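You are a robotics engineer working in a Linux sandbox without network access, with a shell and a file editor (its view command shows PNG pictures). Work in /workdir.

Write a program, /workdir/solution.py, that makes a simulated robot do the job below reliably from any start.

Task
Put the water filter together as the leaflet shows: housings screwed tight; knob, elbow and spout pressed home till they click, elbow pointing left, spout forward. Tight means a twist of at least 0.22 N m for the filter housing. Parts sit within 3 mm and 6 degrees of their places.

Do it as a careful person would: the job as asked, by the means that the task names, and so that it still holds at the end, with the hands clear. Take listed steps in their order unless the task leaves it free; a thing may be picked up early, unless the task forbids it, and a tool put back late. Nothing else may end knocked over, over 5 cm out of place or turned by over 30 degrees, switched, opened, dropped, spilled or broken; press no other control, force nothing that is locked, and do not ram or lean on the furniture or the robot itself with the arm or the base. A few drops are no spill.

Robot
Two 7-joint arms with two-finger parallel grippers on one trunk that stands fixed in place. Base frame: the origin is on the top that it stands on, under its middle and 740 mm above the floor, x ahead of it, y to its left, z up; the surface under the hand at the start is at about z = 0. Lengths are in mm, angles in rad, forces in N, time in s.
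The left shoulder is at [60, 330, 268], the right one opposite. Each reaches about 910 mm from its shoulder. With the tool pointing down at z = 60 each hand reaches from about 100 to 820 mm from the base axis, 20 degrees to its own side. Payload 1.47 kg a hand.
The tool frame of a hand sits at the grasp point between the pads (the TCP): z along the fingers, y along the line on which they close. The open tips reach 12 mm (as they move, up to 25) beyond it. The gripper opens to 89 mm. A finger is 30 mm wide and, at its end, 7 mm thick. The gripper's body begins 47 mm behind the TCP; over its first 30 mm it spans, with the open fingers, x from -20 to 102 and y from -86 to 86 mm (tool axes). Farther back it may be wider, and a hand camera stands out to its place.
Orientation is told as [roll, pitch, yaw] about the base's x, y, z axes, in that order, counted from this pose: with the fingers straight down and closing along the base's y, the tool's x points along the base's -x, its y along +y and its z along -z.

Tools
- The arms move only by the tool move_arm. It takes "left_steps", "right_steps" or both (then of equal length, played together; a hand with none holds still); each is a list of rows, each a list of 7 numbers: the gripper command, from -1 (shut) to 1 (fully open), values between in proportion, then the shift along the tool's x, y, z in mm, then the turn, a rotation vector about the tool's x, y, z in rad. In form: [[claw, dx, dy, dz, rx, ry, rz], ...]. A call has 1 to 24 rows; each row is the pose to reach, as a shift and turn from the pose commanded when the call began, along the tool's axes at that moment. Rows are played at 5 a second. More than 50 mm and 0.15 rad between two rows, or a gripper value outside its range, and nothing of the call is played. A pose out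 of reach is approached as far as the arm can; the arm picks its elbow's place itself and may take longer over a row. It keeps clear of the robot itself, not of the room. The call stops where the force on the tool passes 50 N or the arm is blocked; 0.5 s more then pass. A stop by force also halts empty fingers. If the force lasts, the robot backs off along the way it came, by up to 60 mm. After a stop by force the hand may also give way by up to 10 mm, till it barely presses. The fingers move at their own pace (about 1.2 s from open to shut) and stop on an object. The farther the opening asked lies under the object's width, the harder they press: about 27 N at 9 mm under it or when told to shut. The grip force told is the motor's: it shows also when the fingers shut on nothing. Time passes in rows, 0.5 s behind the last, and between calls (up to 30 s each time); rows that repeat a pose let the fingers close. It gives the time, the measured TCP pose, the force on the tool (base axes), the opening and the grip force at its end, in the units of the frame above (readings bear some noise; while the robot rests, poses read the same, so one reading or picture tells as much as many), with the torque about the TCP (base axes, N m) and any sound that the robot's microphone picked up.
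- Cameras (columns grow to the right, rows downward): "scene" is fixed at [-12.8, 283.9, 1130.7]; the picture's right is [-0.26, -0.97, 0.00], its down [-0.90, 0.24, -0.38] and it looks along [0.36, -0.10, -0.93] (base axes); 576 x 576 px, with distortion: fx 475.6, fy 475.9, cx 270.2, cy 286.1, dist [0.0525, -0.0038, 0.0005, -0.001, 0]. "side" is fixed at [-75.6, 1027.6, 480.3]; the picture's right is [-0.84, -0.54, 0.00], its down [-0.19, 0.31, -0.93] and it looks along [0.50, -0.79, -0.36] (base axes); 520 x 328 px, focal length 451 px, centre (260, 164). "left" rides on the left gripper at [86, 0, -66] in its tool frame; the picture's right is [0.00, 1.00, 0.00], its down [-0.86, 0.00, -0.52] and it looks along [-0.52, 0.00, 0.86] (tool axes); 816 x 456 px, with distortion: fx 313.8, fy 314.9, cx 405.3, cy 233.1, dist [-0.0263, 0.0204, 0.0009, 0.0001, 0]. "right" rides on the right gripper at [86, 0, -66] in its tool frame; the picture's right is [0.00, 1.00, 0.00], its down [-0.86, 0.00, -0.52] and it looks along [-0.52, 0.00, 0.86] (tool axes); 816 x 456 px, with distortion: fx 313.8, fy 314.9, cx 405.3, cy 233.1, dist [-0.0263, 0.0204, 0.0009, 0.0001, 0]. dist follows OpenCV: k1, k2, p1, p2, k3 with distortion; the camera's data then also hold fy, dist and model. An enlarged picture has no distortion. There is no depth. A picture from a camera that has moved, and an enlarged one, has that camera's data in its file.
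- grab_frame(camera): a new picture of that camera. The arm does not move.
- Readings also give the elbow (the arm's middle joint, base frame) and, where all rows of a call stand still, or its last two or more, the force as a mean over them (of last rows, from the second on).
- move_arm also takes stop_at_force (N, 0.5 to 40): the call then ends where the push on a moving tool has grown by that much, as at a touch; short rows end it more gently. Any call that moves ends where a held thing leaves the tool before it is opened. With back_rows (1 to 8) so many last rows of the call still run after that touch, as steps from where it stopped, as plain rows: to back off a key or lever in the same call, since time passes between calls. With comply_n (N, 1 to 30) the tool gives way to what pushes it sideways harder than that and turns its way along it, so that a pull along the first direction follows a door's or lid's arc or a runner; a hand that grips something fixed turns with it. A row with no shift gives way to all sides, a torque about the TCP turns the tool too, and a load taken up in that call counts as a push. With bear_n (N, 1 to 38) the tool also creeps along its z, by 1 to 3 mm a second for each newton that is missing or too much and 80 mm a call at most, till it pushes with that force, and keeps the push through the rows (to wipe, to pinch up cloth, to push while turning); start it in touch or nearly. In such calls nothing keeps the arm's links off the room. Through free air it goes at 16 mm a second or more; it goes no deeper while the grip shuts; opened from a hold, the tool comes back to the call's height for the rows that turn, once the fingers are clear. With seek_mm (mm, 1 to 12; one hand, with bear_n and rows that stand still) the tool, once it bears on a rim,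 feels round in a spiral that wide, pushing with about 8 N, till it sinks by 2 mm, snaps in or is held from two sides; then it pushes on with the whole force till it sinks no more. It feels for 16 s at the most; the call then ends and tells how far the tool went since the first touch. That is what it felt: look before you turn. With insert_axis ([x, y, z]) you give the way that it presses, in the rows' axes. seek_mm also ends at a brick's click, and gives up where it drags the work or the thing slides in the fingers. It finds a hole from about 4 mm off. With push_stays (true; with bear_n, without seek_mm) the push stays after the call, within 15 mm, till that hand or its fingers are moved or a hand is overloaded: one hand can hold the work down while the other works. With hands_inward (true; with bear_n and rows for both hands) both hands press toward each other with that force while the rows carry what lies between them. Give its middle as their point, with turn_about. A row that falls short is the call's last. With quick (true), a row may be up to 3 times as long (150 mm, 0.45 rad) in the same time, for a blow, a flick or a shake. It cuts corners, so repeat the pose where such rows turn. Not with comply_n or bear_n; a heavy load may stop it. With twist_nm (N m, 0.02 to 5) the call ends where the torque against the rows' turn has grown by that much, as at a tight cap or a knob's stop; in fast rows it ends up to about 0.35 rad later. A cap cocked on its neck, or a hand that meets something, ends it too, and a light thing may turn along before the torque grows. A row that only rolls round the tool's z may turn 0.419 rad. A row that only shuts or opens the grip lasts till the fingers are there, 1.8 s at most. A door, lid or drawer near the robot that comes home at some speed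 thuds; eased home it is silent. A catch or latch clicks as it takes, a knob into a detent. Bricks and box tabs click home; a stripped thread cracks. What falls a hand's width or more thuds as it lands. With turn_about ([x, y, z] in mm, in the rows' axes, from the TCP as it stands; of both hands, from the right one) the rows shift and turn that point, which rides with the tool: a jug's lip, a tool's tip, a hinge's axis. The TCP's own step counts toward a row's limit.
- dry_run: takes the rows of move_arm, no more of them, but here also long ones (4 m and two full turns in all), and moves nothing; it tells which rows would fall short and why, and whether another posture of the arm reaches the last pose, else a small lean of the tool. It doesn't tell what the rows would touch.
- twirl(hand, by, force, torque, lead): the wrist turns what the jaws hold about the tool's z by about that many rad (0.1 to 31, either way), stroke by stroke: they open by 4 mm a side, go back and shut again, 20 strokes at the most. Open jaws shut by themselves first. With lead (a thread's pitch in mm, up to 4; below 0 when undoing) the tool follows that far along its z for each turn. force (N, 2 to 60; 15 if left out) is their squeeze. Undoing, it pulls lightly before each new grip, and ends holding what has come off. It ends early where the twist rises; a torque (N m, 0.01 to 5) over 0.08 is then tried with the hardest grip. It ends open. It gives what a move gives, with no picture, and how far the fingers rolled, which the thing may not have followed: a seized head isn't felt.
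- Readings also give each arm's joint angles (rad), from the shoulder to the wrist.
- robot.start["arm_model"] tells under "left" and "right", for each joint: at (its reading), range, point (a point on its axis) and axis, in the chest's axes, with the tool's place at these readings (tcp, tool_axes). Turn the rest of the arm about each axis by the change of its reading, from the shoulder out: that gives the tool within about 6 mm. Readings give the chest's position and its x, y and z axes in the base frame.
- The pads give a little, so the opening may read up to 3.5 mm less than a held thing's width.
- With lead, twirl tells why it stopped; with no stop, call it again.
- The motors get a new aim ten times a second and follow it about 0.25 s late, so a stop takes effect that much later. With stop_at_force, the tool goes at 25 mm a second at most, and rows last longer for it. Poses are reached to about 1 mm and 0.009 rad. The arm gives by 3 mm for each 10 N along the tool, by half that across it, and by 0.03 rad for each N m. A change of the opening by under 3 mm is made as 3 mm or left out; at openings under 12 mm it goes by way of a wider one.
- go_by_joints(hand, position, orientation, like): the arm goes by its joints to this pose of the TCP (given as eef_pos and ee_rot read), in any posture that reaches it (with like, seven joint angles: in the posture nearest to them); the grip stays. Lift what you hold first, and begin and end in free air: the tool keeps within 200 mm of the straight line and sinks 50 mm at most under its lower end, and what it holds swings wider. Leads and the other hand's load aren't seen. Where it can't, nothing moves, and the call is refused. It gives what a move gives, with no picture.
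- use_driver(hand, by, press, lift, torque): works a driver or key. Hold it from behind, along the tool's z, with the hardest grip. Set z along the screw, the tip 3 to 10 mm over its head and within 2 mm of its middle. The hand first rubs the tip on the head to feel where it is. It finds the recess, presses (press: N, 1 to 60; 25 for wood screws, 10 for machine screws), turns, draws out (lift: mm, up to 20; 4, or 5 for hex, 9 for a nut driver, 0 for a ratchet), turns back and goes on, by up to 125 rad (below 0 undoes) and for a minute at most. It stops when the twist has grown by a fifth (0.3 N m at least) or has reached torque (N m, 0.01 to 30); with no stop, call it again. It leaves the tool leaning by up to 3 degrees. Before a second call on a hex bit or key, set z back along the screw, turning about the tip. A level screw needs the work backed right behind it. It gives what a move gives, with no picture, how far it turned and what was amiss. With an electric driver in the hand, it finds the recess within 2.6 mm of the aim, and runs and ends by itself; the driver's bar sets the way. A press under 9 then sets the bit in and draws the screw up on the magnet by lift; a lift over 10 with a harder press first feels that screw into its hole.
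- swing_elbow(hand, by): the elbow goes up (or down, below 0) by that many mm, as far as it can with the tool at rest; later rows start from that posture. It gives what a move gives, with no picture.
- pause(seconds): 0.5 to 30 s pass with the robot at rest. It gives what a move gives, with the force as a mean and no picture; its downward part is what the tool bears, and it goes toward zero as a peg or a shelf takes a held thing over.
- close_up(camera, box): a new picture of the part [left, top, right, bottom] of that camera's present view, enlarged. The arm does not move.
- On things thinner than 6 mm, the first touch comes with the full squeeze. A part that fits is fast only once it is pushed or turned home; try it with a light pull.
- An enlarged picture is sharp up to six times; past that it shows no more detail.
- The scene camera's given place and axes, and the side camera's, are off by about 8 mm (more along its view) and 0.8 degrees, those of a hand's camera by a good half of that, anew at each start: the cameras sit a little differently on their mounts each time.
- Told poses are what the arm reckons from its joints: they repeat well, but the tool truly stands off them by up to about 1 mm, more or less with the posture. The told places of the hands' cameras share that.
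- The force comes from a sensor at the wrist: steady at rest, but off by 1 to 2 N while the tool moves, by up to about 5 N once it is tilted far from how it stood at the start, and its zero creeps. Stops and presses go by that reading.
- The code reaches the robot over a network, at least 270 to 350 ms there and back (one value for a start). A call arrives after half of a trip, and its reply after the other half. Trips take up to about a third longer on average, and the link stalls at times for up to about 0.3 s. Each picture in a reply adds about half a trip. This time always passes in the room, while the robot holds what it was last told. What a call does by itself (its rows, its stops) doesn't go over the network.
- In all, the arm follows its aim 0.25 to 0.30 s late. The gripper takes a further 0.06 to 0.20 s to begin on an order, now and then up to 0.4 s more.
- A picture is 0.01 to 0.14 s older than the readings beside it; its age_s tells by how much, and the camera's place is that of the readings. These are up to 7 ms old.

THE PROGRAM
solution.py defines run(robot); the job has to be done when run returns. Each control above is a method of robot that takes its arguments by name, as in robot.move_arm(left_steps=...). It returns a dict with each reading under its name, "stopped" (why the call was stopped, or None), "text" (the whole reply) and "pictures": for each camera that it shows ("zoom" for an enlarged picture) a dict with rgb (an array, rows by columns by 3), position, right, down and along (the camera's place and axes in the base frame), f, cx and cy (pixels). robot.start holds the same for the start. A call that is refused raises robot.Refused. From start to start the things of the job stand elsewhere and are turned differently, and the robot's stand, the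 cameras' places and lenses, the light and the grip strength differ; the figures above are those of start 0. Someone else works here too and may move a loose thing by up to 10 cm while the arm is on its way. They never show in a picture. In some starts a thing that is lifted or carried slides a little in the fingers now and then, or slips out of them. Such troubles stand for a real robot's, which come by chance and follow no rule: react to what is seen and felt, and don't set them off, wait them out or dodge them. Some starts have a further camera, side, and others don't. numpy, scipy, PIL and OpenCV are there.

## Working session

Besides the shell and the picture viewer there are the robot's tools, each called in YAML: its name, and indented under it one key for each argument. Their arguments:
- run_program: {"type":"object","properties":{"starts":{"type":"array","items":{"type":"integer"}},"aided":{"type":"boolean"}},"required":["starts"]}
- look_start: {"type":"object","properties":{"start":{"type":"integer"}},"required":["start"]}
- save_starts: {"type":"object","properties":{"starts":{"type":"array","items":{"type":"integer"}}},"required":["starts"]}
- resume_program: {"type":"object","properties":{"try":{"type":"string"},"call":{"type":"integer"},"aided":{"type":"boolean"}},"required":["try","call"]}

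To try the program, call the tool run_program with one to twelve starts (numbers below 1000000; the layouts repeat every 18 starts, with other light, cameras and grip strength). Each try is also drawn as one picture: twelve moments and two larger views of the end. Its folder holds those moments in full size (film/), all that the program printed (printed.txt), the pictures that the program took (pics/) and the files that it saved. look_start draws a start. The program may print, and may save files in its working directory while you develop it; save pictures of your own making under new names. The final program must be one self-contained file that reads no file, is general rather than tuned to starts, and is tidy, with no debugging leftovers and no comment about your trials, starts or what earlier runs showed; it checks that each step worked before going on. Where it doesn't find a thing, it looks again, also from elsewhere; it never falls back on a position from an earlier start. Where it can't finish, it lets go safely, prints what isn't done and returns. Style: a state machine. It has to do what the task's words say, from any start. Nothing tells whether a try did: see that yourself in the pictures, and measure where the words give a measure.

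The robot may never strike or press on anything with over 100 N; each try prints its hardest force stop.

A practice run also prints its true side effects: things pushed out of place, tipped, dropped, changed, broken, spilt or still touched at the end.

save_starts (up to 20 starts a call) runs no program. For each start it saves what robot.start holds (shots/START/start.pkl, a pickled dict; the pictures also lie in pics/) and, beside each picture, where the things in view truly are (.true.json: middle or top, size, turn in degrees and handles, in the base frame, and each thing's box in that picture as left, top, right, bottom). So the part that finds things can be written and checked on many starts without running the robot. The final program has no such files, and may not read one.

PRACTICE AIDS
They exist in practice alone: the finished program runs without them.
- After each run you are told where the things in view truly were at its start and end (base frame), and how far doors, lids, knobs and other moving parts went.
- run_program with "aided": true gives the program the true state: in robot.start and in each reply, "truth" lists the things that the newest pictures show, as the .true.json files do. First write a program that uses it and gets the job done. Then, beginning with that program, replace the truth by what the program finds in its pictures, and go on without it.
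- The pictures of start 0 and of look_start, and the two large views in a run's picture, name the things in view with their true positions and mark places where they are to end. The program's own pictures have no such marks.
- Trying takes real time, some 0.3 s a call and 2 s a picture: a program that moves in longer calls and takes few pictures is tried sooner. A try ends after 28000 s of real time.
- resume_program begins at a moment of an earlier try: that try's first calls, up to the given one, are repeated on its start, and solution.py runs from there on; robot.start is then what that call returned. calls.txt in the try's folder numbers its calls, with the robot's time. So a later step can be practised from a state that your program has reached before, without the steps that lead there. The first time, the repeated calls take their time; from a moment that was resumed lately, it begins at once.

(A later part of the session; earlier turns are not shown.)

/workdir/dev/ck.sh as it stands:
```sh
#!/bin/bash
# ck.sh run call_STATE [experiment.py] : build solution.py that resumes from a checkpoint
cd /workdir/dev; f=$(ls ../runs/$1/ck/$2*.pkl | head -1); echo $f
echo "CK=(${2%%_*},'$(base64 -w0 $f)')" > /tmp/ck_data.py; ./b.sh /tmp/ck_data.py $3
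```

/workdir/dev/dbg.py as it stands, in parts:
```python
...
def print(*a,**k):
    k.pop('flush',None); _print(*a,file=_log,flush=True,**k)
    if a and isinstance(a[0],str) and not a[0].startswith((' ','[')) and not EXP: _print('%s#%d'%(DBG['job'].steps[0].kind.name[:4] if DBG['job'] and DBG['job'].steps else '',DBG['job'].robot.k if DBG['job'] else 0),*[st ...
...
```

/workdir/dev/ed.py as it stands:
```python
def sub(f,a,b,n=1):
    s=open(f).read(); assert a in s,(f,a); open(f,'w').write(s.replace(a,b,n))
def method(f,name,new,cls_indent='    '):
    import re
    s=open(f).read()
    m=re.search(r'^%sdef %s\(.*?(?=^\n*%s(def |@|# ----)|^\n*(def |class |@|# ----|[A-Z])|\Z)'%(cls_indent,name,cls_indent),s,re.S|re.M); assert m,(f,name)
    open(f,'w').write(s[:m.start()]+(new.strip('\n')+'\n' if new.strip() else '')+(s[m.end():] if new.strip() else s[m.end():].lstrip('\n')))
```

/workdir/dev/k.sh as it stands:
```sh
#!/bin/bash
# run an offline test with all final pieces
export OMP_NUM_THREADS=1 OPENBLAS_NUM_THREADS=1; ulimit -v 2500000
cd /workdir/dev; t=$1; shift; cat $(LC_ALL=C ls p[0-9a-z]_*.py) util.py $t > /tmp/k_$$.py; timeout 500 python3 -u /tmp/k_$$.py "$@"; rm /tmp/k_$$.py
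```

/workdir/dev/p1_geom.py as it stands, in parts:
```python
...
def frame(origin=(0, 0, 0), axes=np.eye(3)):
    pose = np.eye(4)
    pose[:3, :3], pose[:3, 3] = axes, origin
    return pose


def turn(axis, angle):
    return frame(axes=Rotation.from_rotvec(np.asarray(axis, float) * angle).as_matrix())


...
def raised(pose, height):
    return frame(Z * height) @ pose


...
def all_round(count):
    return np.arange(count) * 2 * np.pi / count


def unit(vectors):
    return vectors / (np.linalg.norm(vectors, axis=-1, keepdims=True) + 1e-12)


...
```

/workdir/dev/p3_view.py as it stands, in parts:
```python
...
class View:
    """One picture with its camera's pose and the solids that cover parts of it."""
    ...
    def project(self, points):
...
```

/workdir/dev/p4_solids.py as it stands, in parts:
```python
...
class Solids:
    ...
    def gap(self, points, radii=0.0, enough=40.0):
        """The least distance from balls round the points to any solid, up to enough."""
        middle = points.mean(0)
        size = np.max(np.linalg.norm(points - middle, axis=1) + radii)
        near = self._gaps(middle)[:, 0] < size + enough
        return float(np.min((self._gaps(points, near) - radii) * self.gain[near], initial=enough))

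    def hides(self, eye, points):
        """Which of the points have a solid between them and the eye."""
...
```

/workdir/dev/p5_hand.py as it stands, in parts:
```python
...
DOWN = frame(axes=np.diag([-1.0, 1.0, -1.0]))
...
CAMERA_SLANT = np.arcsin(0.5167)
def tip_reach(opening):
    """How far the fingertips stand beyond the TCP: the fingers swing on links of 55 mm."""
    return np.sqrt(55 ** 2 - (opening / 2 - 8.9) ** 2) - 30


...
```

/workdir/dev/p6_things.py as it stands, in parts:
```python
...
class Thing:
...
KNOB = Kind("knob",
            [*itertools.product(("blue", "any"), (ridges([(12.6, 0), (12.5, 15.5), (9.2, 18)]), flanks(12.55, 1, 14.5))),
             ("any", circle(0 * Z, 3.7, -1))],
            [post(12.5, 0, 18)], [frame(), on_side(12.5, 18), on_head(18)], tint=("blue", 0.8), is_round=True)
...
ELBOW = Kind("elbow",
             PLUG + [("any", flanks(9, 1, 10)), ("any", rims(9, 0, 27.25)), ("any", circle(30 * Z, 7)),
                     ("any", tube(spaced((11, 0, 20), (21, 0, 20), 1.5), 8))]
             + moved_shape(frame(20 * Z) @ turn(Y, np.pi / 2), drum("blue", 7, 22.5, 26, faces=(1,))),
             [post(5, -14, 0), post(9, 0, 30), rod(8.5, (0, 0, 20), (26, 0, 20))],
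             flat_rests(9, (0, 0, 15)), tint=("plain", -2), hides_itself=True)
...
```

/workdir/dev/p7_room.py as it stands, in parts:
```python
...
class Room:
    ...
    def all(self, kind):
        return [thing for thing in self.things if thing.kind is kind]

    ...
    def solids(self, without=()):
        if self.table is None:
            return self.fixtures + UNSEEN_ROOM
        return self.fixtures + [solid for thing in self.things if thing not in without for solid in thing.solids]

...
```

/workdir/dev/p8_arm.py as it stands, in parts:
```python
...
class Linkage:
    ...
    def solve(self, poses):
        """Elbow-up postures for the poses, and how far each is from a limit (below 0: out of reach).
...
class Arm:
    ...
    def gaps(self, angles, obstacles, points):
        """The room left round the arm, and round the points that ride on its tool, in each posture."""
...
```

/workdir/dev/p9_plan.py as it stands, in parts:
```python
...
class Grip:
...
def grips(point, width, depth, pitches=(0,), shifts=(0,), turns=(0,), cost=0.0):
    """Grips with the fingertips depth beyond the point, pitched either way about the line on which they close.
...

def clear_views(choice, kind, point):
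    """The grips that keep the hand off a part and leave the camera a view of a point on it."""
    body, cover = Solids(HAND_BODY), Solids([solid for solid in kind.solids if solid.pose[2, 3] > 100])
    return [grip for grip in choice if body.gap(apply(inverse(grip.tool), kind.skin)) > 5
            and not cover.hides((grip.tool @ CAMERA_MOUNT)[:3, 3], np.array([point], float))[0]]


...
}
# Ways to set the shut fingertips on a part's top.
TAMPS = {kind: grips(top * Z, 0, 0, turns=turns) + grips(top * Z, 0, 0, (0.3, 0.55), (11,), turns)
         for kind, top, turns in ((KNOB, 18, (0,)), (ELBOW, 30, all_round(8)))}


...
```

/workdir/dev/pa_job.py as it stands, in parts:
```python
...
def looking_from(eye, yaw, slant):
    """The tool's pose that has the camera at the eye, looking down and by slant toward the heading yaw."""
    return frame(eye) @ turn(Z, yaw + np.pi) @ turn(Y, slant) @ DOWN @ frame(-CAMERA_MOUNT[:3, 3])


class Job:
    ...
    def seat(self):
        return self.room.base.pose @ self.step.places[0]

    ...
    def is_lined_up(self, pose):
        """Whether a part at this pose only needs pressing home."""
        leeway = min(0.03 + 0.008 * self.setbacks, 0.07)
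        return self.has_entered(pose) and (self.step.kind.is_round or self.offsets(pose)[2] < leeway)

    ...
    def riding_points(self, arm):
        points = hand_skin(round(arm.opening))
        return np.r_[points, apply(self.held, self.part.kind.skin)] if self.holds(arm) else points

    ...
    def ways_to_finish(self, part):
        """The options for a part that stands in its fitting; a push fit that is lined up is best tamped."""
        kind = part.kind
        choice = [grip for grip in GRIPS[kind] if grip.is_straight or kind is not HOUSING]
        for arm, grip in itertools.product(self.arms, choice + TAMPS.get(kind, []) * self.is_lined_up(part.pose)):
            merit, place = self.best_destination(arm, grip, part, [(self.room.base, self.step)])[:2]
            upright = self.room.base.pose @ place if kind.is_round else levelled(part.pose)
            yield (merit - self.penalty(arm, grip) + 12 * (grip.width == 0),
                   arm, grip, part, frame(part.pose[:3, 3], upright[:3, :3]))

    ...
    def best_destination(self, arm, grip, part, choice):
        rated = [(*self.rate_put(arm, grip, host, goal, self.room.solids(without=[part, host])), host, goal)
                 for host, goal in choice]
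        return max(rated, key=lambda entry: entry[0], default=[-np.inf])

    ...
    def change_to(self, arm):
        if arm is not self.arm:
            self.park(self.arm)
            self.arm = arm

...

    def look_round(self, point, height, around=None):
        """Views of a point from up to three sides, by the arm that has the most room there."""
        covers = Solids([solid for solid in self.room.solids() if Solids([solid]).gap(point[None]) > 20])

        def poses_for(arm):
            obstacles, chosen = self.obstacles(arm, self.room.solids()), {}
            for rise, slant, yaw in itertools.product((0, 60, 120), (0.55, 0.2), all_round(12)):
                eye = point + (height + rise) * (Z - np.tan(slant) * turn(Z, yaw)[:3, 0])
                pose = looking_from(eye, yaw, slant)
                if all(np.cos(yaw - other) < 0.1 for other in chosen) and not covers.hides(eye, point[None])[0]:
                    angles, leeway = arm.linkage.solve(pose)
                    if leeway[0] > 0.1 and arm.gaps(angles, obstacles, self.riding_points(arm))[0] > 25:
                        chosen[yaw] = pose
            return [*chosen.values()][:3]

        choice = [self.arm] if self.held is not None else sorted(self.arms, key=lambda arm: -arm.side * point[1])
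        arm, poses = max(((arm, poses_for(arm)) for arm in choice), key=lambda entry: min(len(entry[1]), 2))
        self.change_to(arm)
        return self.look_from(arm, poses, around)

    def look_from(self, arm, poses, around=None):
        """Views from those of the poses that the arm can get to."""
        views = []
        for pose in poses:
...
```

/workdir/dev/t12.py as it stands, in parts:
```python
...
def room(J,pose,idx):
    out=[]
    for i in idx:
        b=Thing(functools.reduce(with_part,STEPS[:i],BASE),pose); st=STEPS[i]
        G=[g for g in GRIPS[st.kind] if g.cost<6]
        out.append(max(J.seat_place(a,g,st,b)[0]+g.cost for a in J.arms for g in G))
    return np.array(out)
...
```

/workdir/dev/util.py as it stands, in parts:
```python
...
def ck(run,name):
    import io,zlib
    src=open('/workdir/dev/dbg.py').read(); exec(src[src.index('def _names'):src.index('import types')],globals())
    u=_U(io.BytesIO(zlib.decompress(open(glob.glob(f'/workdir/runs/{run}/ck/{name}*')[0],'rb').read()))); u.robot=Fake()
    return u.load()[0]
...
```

View /workdir/pics/a.png

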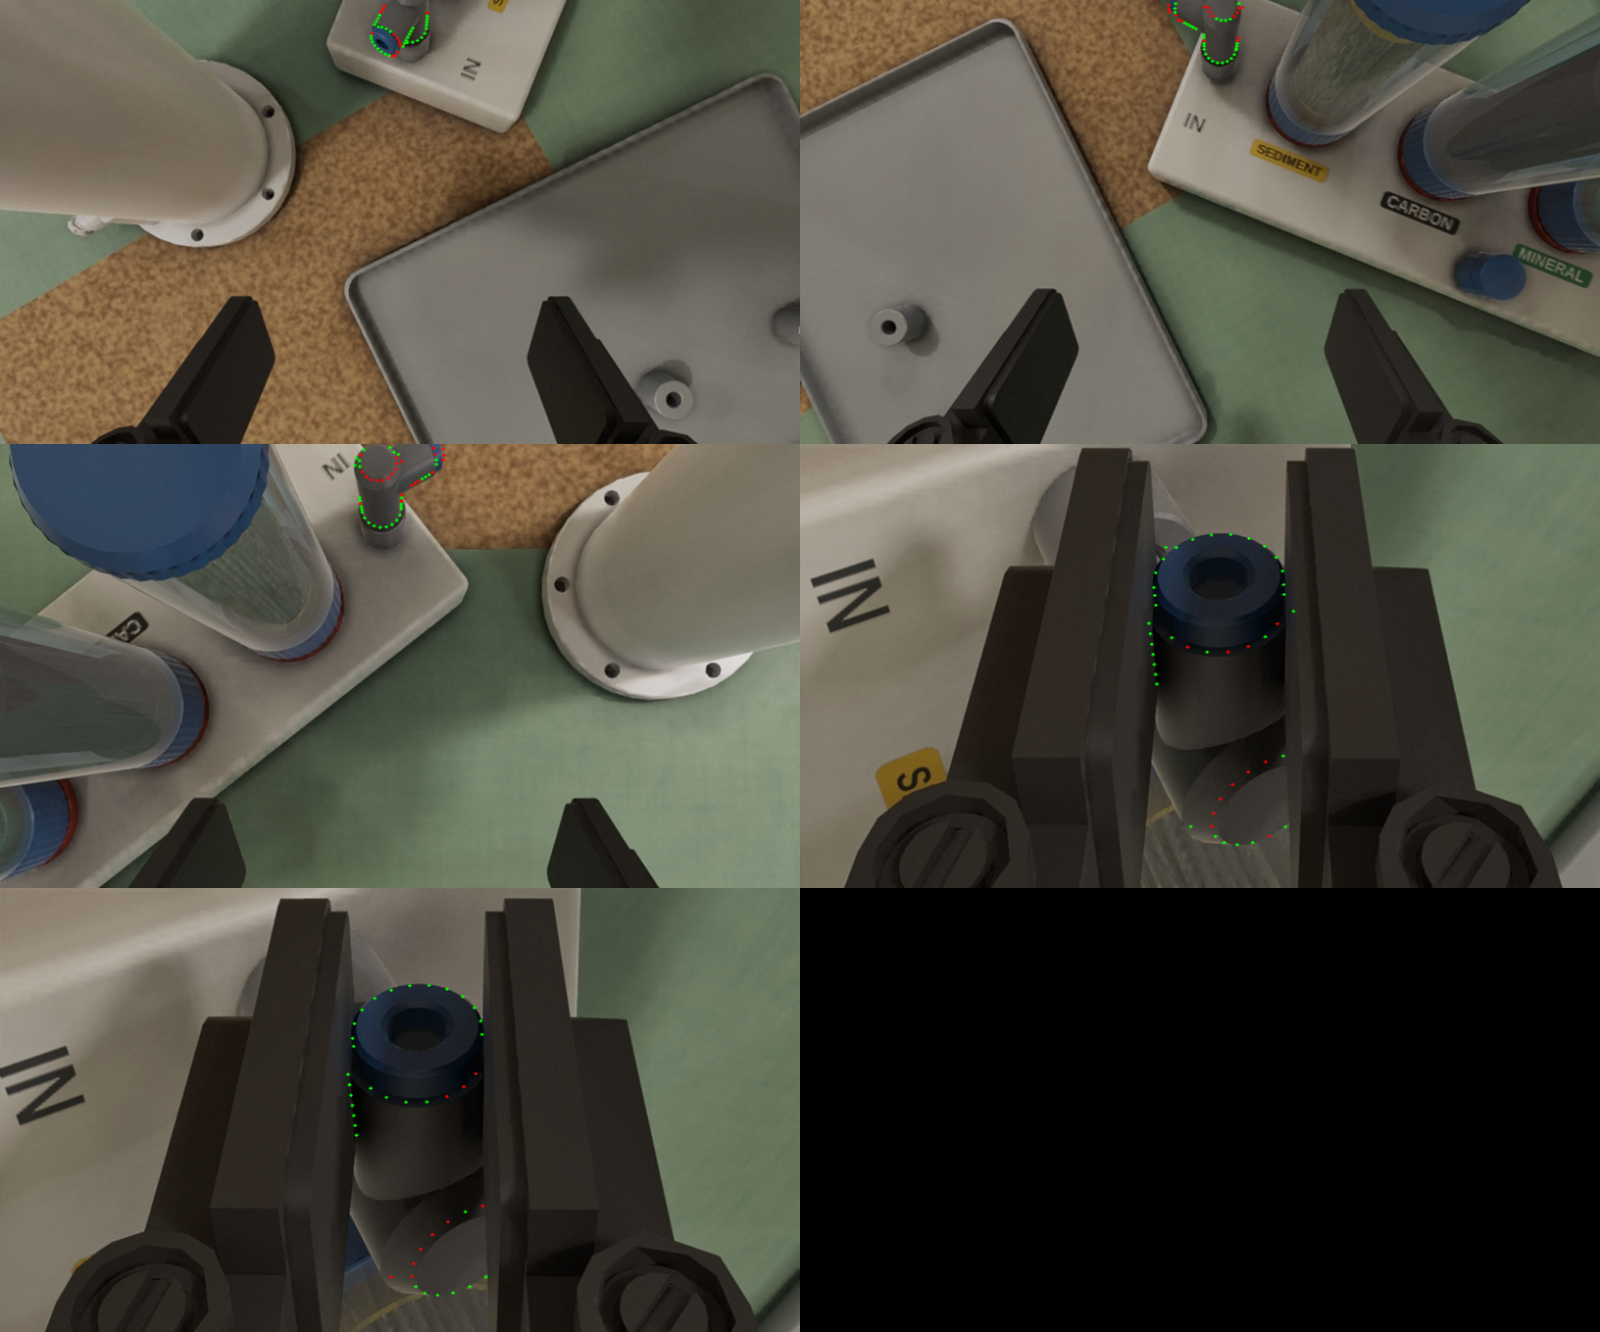

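```bash
cd /workdir/dev; grep -n "CAMERA_SLANT" p*.py; python3 - <<'EOF'
from ed import *
J='pa_job.py'
method(J,'look_round','''
    def look_round(self, point, height, around=None):
        """Views of a point from up to three sides, by the arm that has the most room there."""
        covers = Solids([solid for solid in self.room.solids() if Solids([solid]).gap(point[None]) > 20])

        def poses_for(arm):
            obstacles, sides, poses = self.obstacles(arm, self.room.solids()), [], []
            for rise, lean, yaw in itertools.product((0, 60, 120), (-0.5, -0.2, 0.3), all_round(12)):
                side = -np.tan(lean) * turn(Z, yaw)[:3, 0]
                eye = point + (height + rise) * (Z + side)
                if all(unit(side) @ other < 0.1 for other in sides) and not covers.hides(eye, point[None])[0]:
                    pose = looking_from(eye, yaw, lean + 0.75 * CAMERA_SLANT)
                    angles, leeway = arm.linkage.solve(pose)
                    if leeway[0] > 0.1 and arm.gaps(angles, obstacles, self.riding_points(arm))[0] > 25:
                        sides.append(unit(side))
                        poses.append(pose)
            return poses[:3]

        choice = [self.arm] if self.held is not None else sorted(self.arms, key=lambda arm: -arm.side * point[1])
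        arm, poses = max(((arm, poses_for(arm)) for arm in choice), key=lambda entry: min(len(entry[1]), 2))
        self.change_to(arm)
        return self.look_from(arm, poses, around)
''')
sub(J,'''        for arm, grip in itertools.product(self.arms, choice + TAMPS.get(kind, []) * self.is_lined_up(part.pose)):
''','''        if self.is_lined_up(part.pose):
            choice += TAMPS.get(kind, [])
        for arm, grip in itertools.product(self.arms, choice):
''')
sub(J,'''"""The tool's pose that has the camera at the eye, looking down and by slant toward the heading yaw."""''','''"""The tool's pose that has the camera at the eye and the fingers slanting toward the heading yaw."""''')
EOF
cat > t39.py <<'EOF'
J=ck('031_start190','736_CHOOSE'); J.park=lambda a:None
t=J.room.all(ELBOW)[0]
def lf(arm,poses,around):
    for p in poses: print(arm.name,(p@arm.mount)[:3,3],View(arm.lens,p@arm.mount).project(t.middle))
J.look_from=lf
J.look_round(t.middle,170)
for yaw in (0,.1):
    t.pose=raised(J.seat,2)@turn(Z,yaw); t0=time.time()
    O=sorted(J.ways_to_finish(t),key=lambda o:-o[0])[:6]
    print([(round(o[0],1),o[1].name,o[2].width,round(o[2].cost,1)) for o in O],time.time()-t0)
EOF
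./k.sh t39.py && ./ck.sh 029_start190 671_ALIGN
```

```text
p5_hand.py:10:CAMERA_SLANT = np.arcsin(0.5167)
right [ 207.35 -410.31  222.59] [403.62 182.6 ]
right [ 324.49 -357.65  286.22] [405.09 185.14]
right [ 186.26 -318.01  284.53] [404.73 184.52]
[(np.float64(21.8), 'right', 17, 6), (np.float64(16.1), 'right', 17, 6), (np.float64(7.2), 'right', 17, 6), (np.float64(5.2), 'right', 17, 6), (-inf, 'left', 18, 0.0), (-inf, 'left', 18, 0.0)] 0.46891140937805176
[(np.float64(21.8), 'right', 17, 6), (np.float64(16.1), 'right', 17, 6), (np.float64(7.2), 'right', 17, 6), (np.float64(5.2), 'right', 17, 6), (-inf, 'left', 18, 0.0), (-inf, 'left', 18, 0.0)] 0.19230079650878906
../runs/029_start190/ck/671_ALIGN.pkl
2326 ../solution.py
```

```bash
cd /workdir/dev; cat > t40.py <<'EOF'
for run,name in (('031_start190','736_CHOOSE'),('029_start181','676_ALIGN')):
  J=ck(run,name); J.park=lambda a:None
  t=Thing(ELBOW,raised(J.seat,2)); J.room.things=[x for x in J.room.things if x.kind is not ELBOW]
  print(J.is_lined_up(t.pose),J.seat[:3,3],J.grip.tool)
  for axis in (X,Y):
    for a in (0,.3,.45,.6,.75,-.3,-.45,-.6,-.75):
        out=[]
        for yaw in all_round(16):
            g=Grip(30*Z,frame(30*Z)@turn(Z,yaw)@turn(axis,a)@DOWN@frame((0,0,-tip_reach(0)-2)),0,0)
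            out.append(J.best_destination(J.arms[1],g,t,[(J.room.base,J.step)])[0])
        print(axis,a,np.round(out))
EOF
./k.sh t40.py | sed 's/-inf/   ./g'
```

```text
True [ 211.43 -351.5    49.17] [[ 1.   -0.    0.   25.  ]
 [-0.   -0.9  -0.43  8.26]
 [ 0.    0.43 -0.9  37.11]
 [ 0.    0.    0.    1.  ]]
[1. 0. 0.] 0 [   .    .    .    .    .    .    .    .    .    .    .    .    .    .    .    .]
[1. 0. 0.] 0.3 [   .    .    .    .    .    .    .    .    .  13.    .    .    .    .    .    .]
[1. 0. 0.] 0.45 [   .    .    .    .    .    .    .   9.  24.  15.    .    .    .    .    .    .]
[1. 0. 0.] 0.6 [   .    .    .    .    .    .    .  22.  25.  15.    .    .    .    .    .    .]
[1. 0. 0.] 0.75 [   .    .    .    .    .    .   9.  24.  25.  18.    .    .    .    .    .    .]
[1. 0. 0.] -0.3 [   .   9.    .    .    .    .    .    .    .    .    .    .    .    .    .    .]
[1. 0. 0.] -0.45 [ 22.  13.    .    .    .    .    .    .    .    .    .    .    .    .    .   6.]
[1. 0. 0.] -0.6 [ 23.  11.    .    .    .    .    .    .    .    .    .    .    .    .    .  19.]
[1. 0. 0.] -0.75 [ 23.   8.    .    .    .    .    .    .    .    .    .    .    .    .  19.  20.]
[0. 1. 0.] 0 [   .    .    .    .    .    .    .    .    .    .    .    .    .    .    .    .]
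[0. 1. 0.] 0.3 [   .    .    .    .    .    .    .    .    .    .    .    .    .    .    .    .]
[0. 1. 0.] 0.45 [   .    .    .   8.    .    .    .    .    .    .    .    .    .    .    .    .]
[0. 1. 0.] 0.6 [   .    .    .  19.    .    .    .    .    .    .    .    .    .    .    .    .]
[0. 1. 0.] 0.75 [   .    .  22.  20.   7.    .    .    .    .    .    .    .    .    .    .    .]
[0. 1. 0.] -0.3 [   .    .    .    .    .    .    .    .    .    .    .    .    .    .    .    .]
[0. 1. 0.] -0.45 [   .    .    .    .    .    .    .    .    .    .    .   9.    .    .    .    .]
[0. 1. 0.] -0.6 [   .    .    .    .    .    .    .    .    .    .    .  18.    .    .    .    .]
[0. 1. 0.] -0.75 [   .    .    .    .    .    .    .    .    .    .  22.  20.  10.    .    .    .]
True [ 231.25 -330.16   47.49] [[ 1.   -0.    0.   25.  ]
 [-0.   -0.76 -0.64 12.24]
 [ 0.    0.64 -0.76 34.53]
 [ 0.    0.    0.    1.  ]]
[1. 0. 0.] 0 [   .    .    .    .    .    .    .    .    .    .    .    .    .    .    .    .]
[1. 0. 0.] 0.3 [   .    .    .    .    .    .    .    .    .  14.    .    .    .    .    .    .]
[1. 0. 0.] 0.45 [   .    .    .    .    .    .    .    .  21.  16.    .    .    .    .    .    .]
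[1. 0. 0.] 0.6 [   .    .    .    .    .    .    .  11.  24.  15.    .    .    .    .    .    .]
[1. 0. 0.] 0.75 [   .    .    .    .    .    .    .  24.  25.  18.    .    .    .    .    .   6.]
[1. 0. 0.] -0.3 [   .  11.    .    .    .    .    .    .    .    .    .    .    .    .    .    .]
[1. 0. 0.] -0.45 [ 18.  14.    .    .    .    .    .    .    .    .    .    .    .    .    .    .]
[1. 0. 0.] -0.6 [ 22.  11.    .    .    .    .    .    .    .    .    .    .    .    .    .   7.]
[1. 0. 0.] -0.75 [ 23.   9.    .    .    .    .    .  12.    .    .    .    .    .    .    .  20.]
[0. 1. 0.] 0 [   .    .    .    .    .    .    .    .    .    .    .    .    .    .    .    .]
[0. 1. 0.] 0.3 [   .    .    .    .    .    .    .    .    .    .    .    .    .    .    .    .]
[0. 1. 0.] 0.45 [   .    .    .    .    .    .    .    .    .    .    .    .    .    .    .    .]
[0. 1. 0.] 0.6 [   .    .    .  10.    .    .    .    .    .    .    .    .    .    .    .    .]
[0. 1. 0.] 0.75 [   .    .    .  20.  10.    .    .    .    .    .    .    .    .    .    .    .]
[0. 1. 0.] -0.3 [   .    .    .    .    .    .    .    .    .    .    .    .    .    .    .    .]
[0. 1. 0.] -0.45 [   .    .    .    .    .    .    .    .    .    .    .    .    .    .    .    .]
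[0. 1. 0.] -0.6 [   .    .    .    .    .    .    .    .    .    .    .   9.    .    .    .    .]
[0. 1. 0.] -0.75 [   .    .    .    .    .    .    .    .    .    .    .  19.   9.    .    .    .]
```

```bash
cd /workdir/dev; python3 - <<'EOF'
from ed import *
sub('p9_plan.py','''# Ways to set the shut fingertips on a part's top.
TAMPS = {kind: grips(top * Z, 0, 0, turns=turns) + grips(top * Z, 0, 0, (0.3, 0.55), (11,), turns)
         for kind, top, turns in ((KNOB, 18, (0,)), (ELBOW, 30, all_round(8)))}
''','''TAMPS = {KNOB: tamps(18, [0]), ELBOW: tamps(30, all_round(16))}
''')
sub('p9_plan.py','''def clear_views(''','''def tamps(top, turns):
    """Ways to set the shut fingertips on a part's top; a rolled hand touches it with one finger's edge."""
    return [Grip(top * Z, frame(top * Z) @ turn(Z, yaw) @ turn(X, roll) @ DOWN
                 @ frame((0, 6 * np.sign(roll), -tip_reach(0))), 0, 10 * abs(roll))
            for roll in (0, 0.3, -0.3, 0.55, -0.55) for yaw in turns]


def clear_views(''')
EOF
./k.sh t39.py && ./ck.sh 029_start190 671_ALIGN
```

```text
right [ 207.35 -410.31  222.59] [403.62 182.6 ]
right [ 324.49 -357.65  286.22] [405.09 185.14]
right [ 186.26 -318.01  284.53] [404.73 184.52]
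[(np.float64(31.0), 'right', 0, 5.5), (np.float64(28.6), 'right', 0, 5.5), (np.float64(26.0), 'right', 0, 5.5), (np.float64(23.7), 'right', 0, 5.5), (np.float64(21.8), 'right', 17, 6), (np.float64(21.3), 'right', 0, 5.5)] 1.1080079078674316
[(np.float64(21.8), 'right', 17, 6), (np.float64(16.1), 'right', 17, 6), (np.float64(7.2), 'right', 17, 6), (np.float64(5.2), 'right', 17, 6), (-inf, 'left', 18, 0.0), (-inf, 'left', 18, 0.0)] 0.19719505310058594
../runs/029_start190/ck/671_ALIGN.pkl
2331 ../solution.py
```

resume_program:
  try: "029_start190"
  call: 671
  aided: true

```text
start 190: the program ran to its end; ended at 2312 s after 666 calls; force stops 0; side effects: none; picture: runs/032_start190/film.png
truly, at the start (base frame, mm): water filter base middle [338.0, -270.0, 31.0], turned 38.0 degrees; rubber seal middle [163.0, 107.0, 15.0], turned -5.0 degrees; sediment cartridge middle [352.0, -20.0, 47.0], turned -5.0 degrees; rubber seal middle [262.0, 98.0, 15.0], turned -5.0 degrees; carbon cartridge middle [174.0, 24.0, 47.0], turned 14.0 degrees; rubber seal middle [362.0, 89.0, 15.0], turned -5.0 degrees; mineral cartridge middle [252.0, -11.0, 47.0], turned -5.0 degrees; filter housing middle [165.0, -510.0, 32.0], turned -107.0 degrees; filter housing middle [254.0, -527.0, 57.0], turned -4.0 degrees; filter housing middle [354.0, -533.0, 57.0], turned -4.0 degrees; filter spout middle [345.0, -659.0, 88.0], turned -4.0 degrees; inlet elbow middle [247.0, -630.0, 28.0], turned 86.0 degrees; flow knob middle [50.0, -615.0, 9.0], turned 60.0 degrees; water filter leaflet middle [543.0, 159.0, 133.0], turned -90.0 degrees; cartridge tray middle [257.0, 44.0, 6.0], turned -95.0 degrees; checked napkin middle [30.0, -919.0, 17.0], its own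 corners [[-23.0, -916.0, 25.0], [39.0, -1007.0, 3.0], [6.0, -961.0, 32.0], [-30.0, -808.0, 3.0]], 19% lying open
truly, at the end (base frame, mm): water filter base middle [337.0, -271.0, 31.0], turned 38.0 degrees; rubber seal middle [395.0, -208.0, 34.0], turned 10.0 degrees; sediment cartridge middle [262.0, -312.0, 89.0], turned 33.0 degrees; rubber seal middle [329.0, -260.0, 35.0], turned 39.0 degrees; carbon cartridge middle [328.0, -260.0, 89.0], turned 68.0 degrees; rubber seal middle [261.0, -313.0, 34.0], turned 161.0 degrees; mineral cartridge middle [395.0, -208.0, 89.0], turned -26.0 degrees; filter housing middle [395.0, -208.0, 89.0], turned 92.0 degrees; filter housing middle [261.0, -312.0, 89.0], turned 37.0 degrees; filter housing middle [328.0, -260.0, 89.0], turned 12.0 degrees; filter spout middle [279.0, -566.0, 12.0], turned -125.0 degrees; inlet elbow middle [206.0, -356.0, 56.0], turned 38.0 degrees; flow knob middle [399.0, -282.0, 45.0], turned 30.0 degrees; housing tray middle [250.0, -581.0, 10.0], turned -94.0 degrees
spou#861 tap: the spout does not find the hole
spou#944 tap: the spout does not find the hole
spou#1018 approach: the spout is not where it was
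spou#1037 choose: there is no room to take the spout
spou#1087 choose: there is no room to take the spout
spou#1137 choose: there is no room to take the spout
spou#1187 choose: there is no room to take the spout
spou#1237 choose: there is no room to take the spout
spou#1287 choose: there is no room to take the spout
spou#1337 WATCHDOG
```

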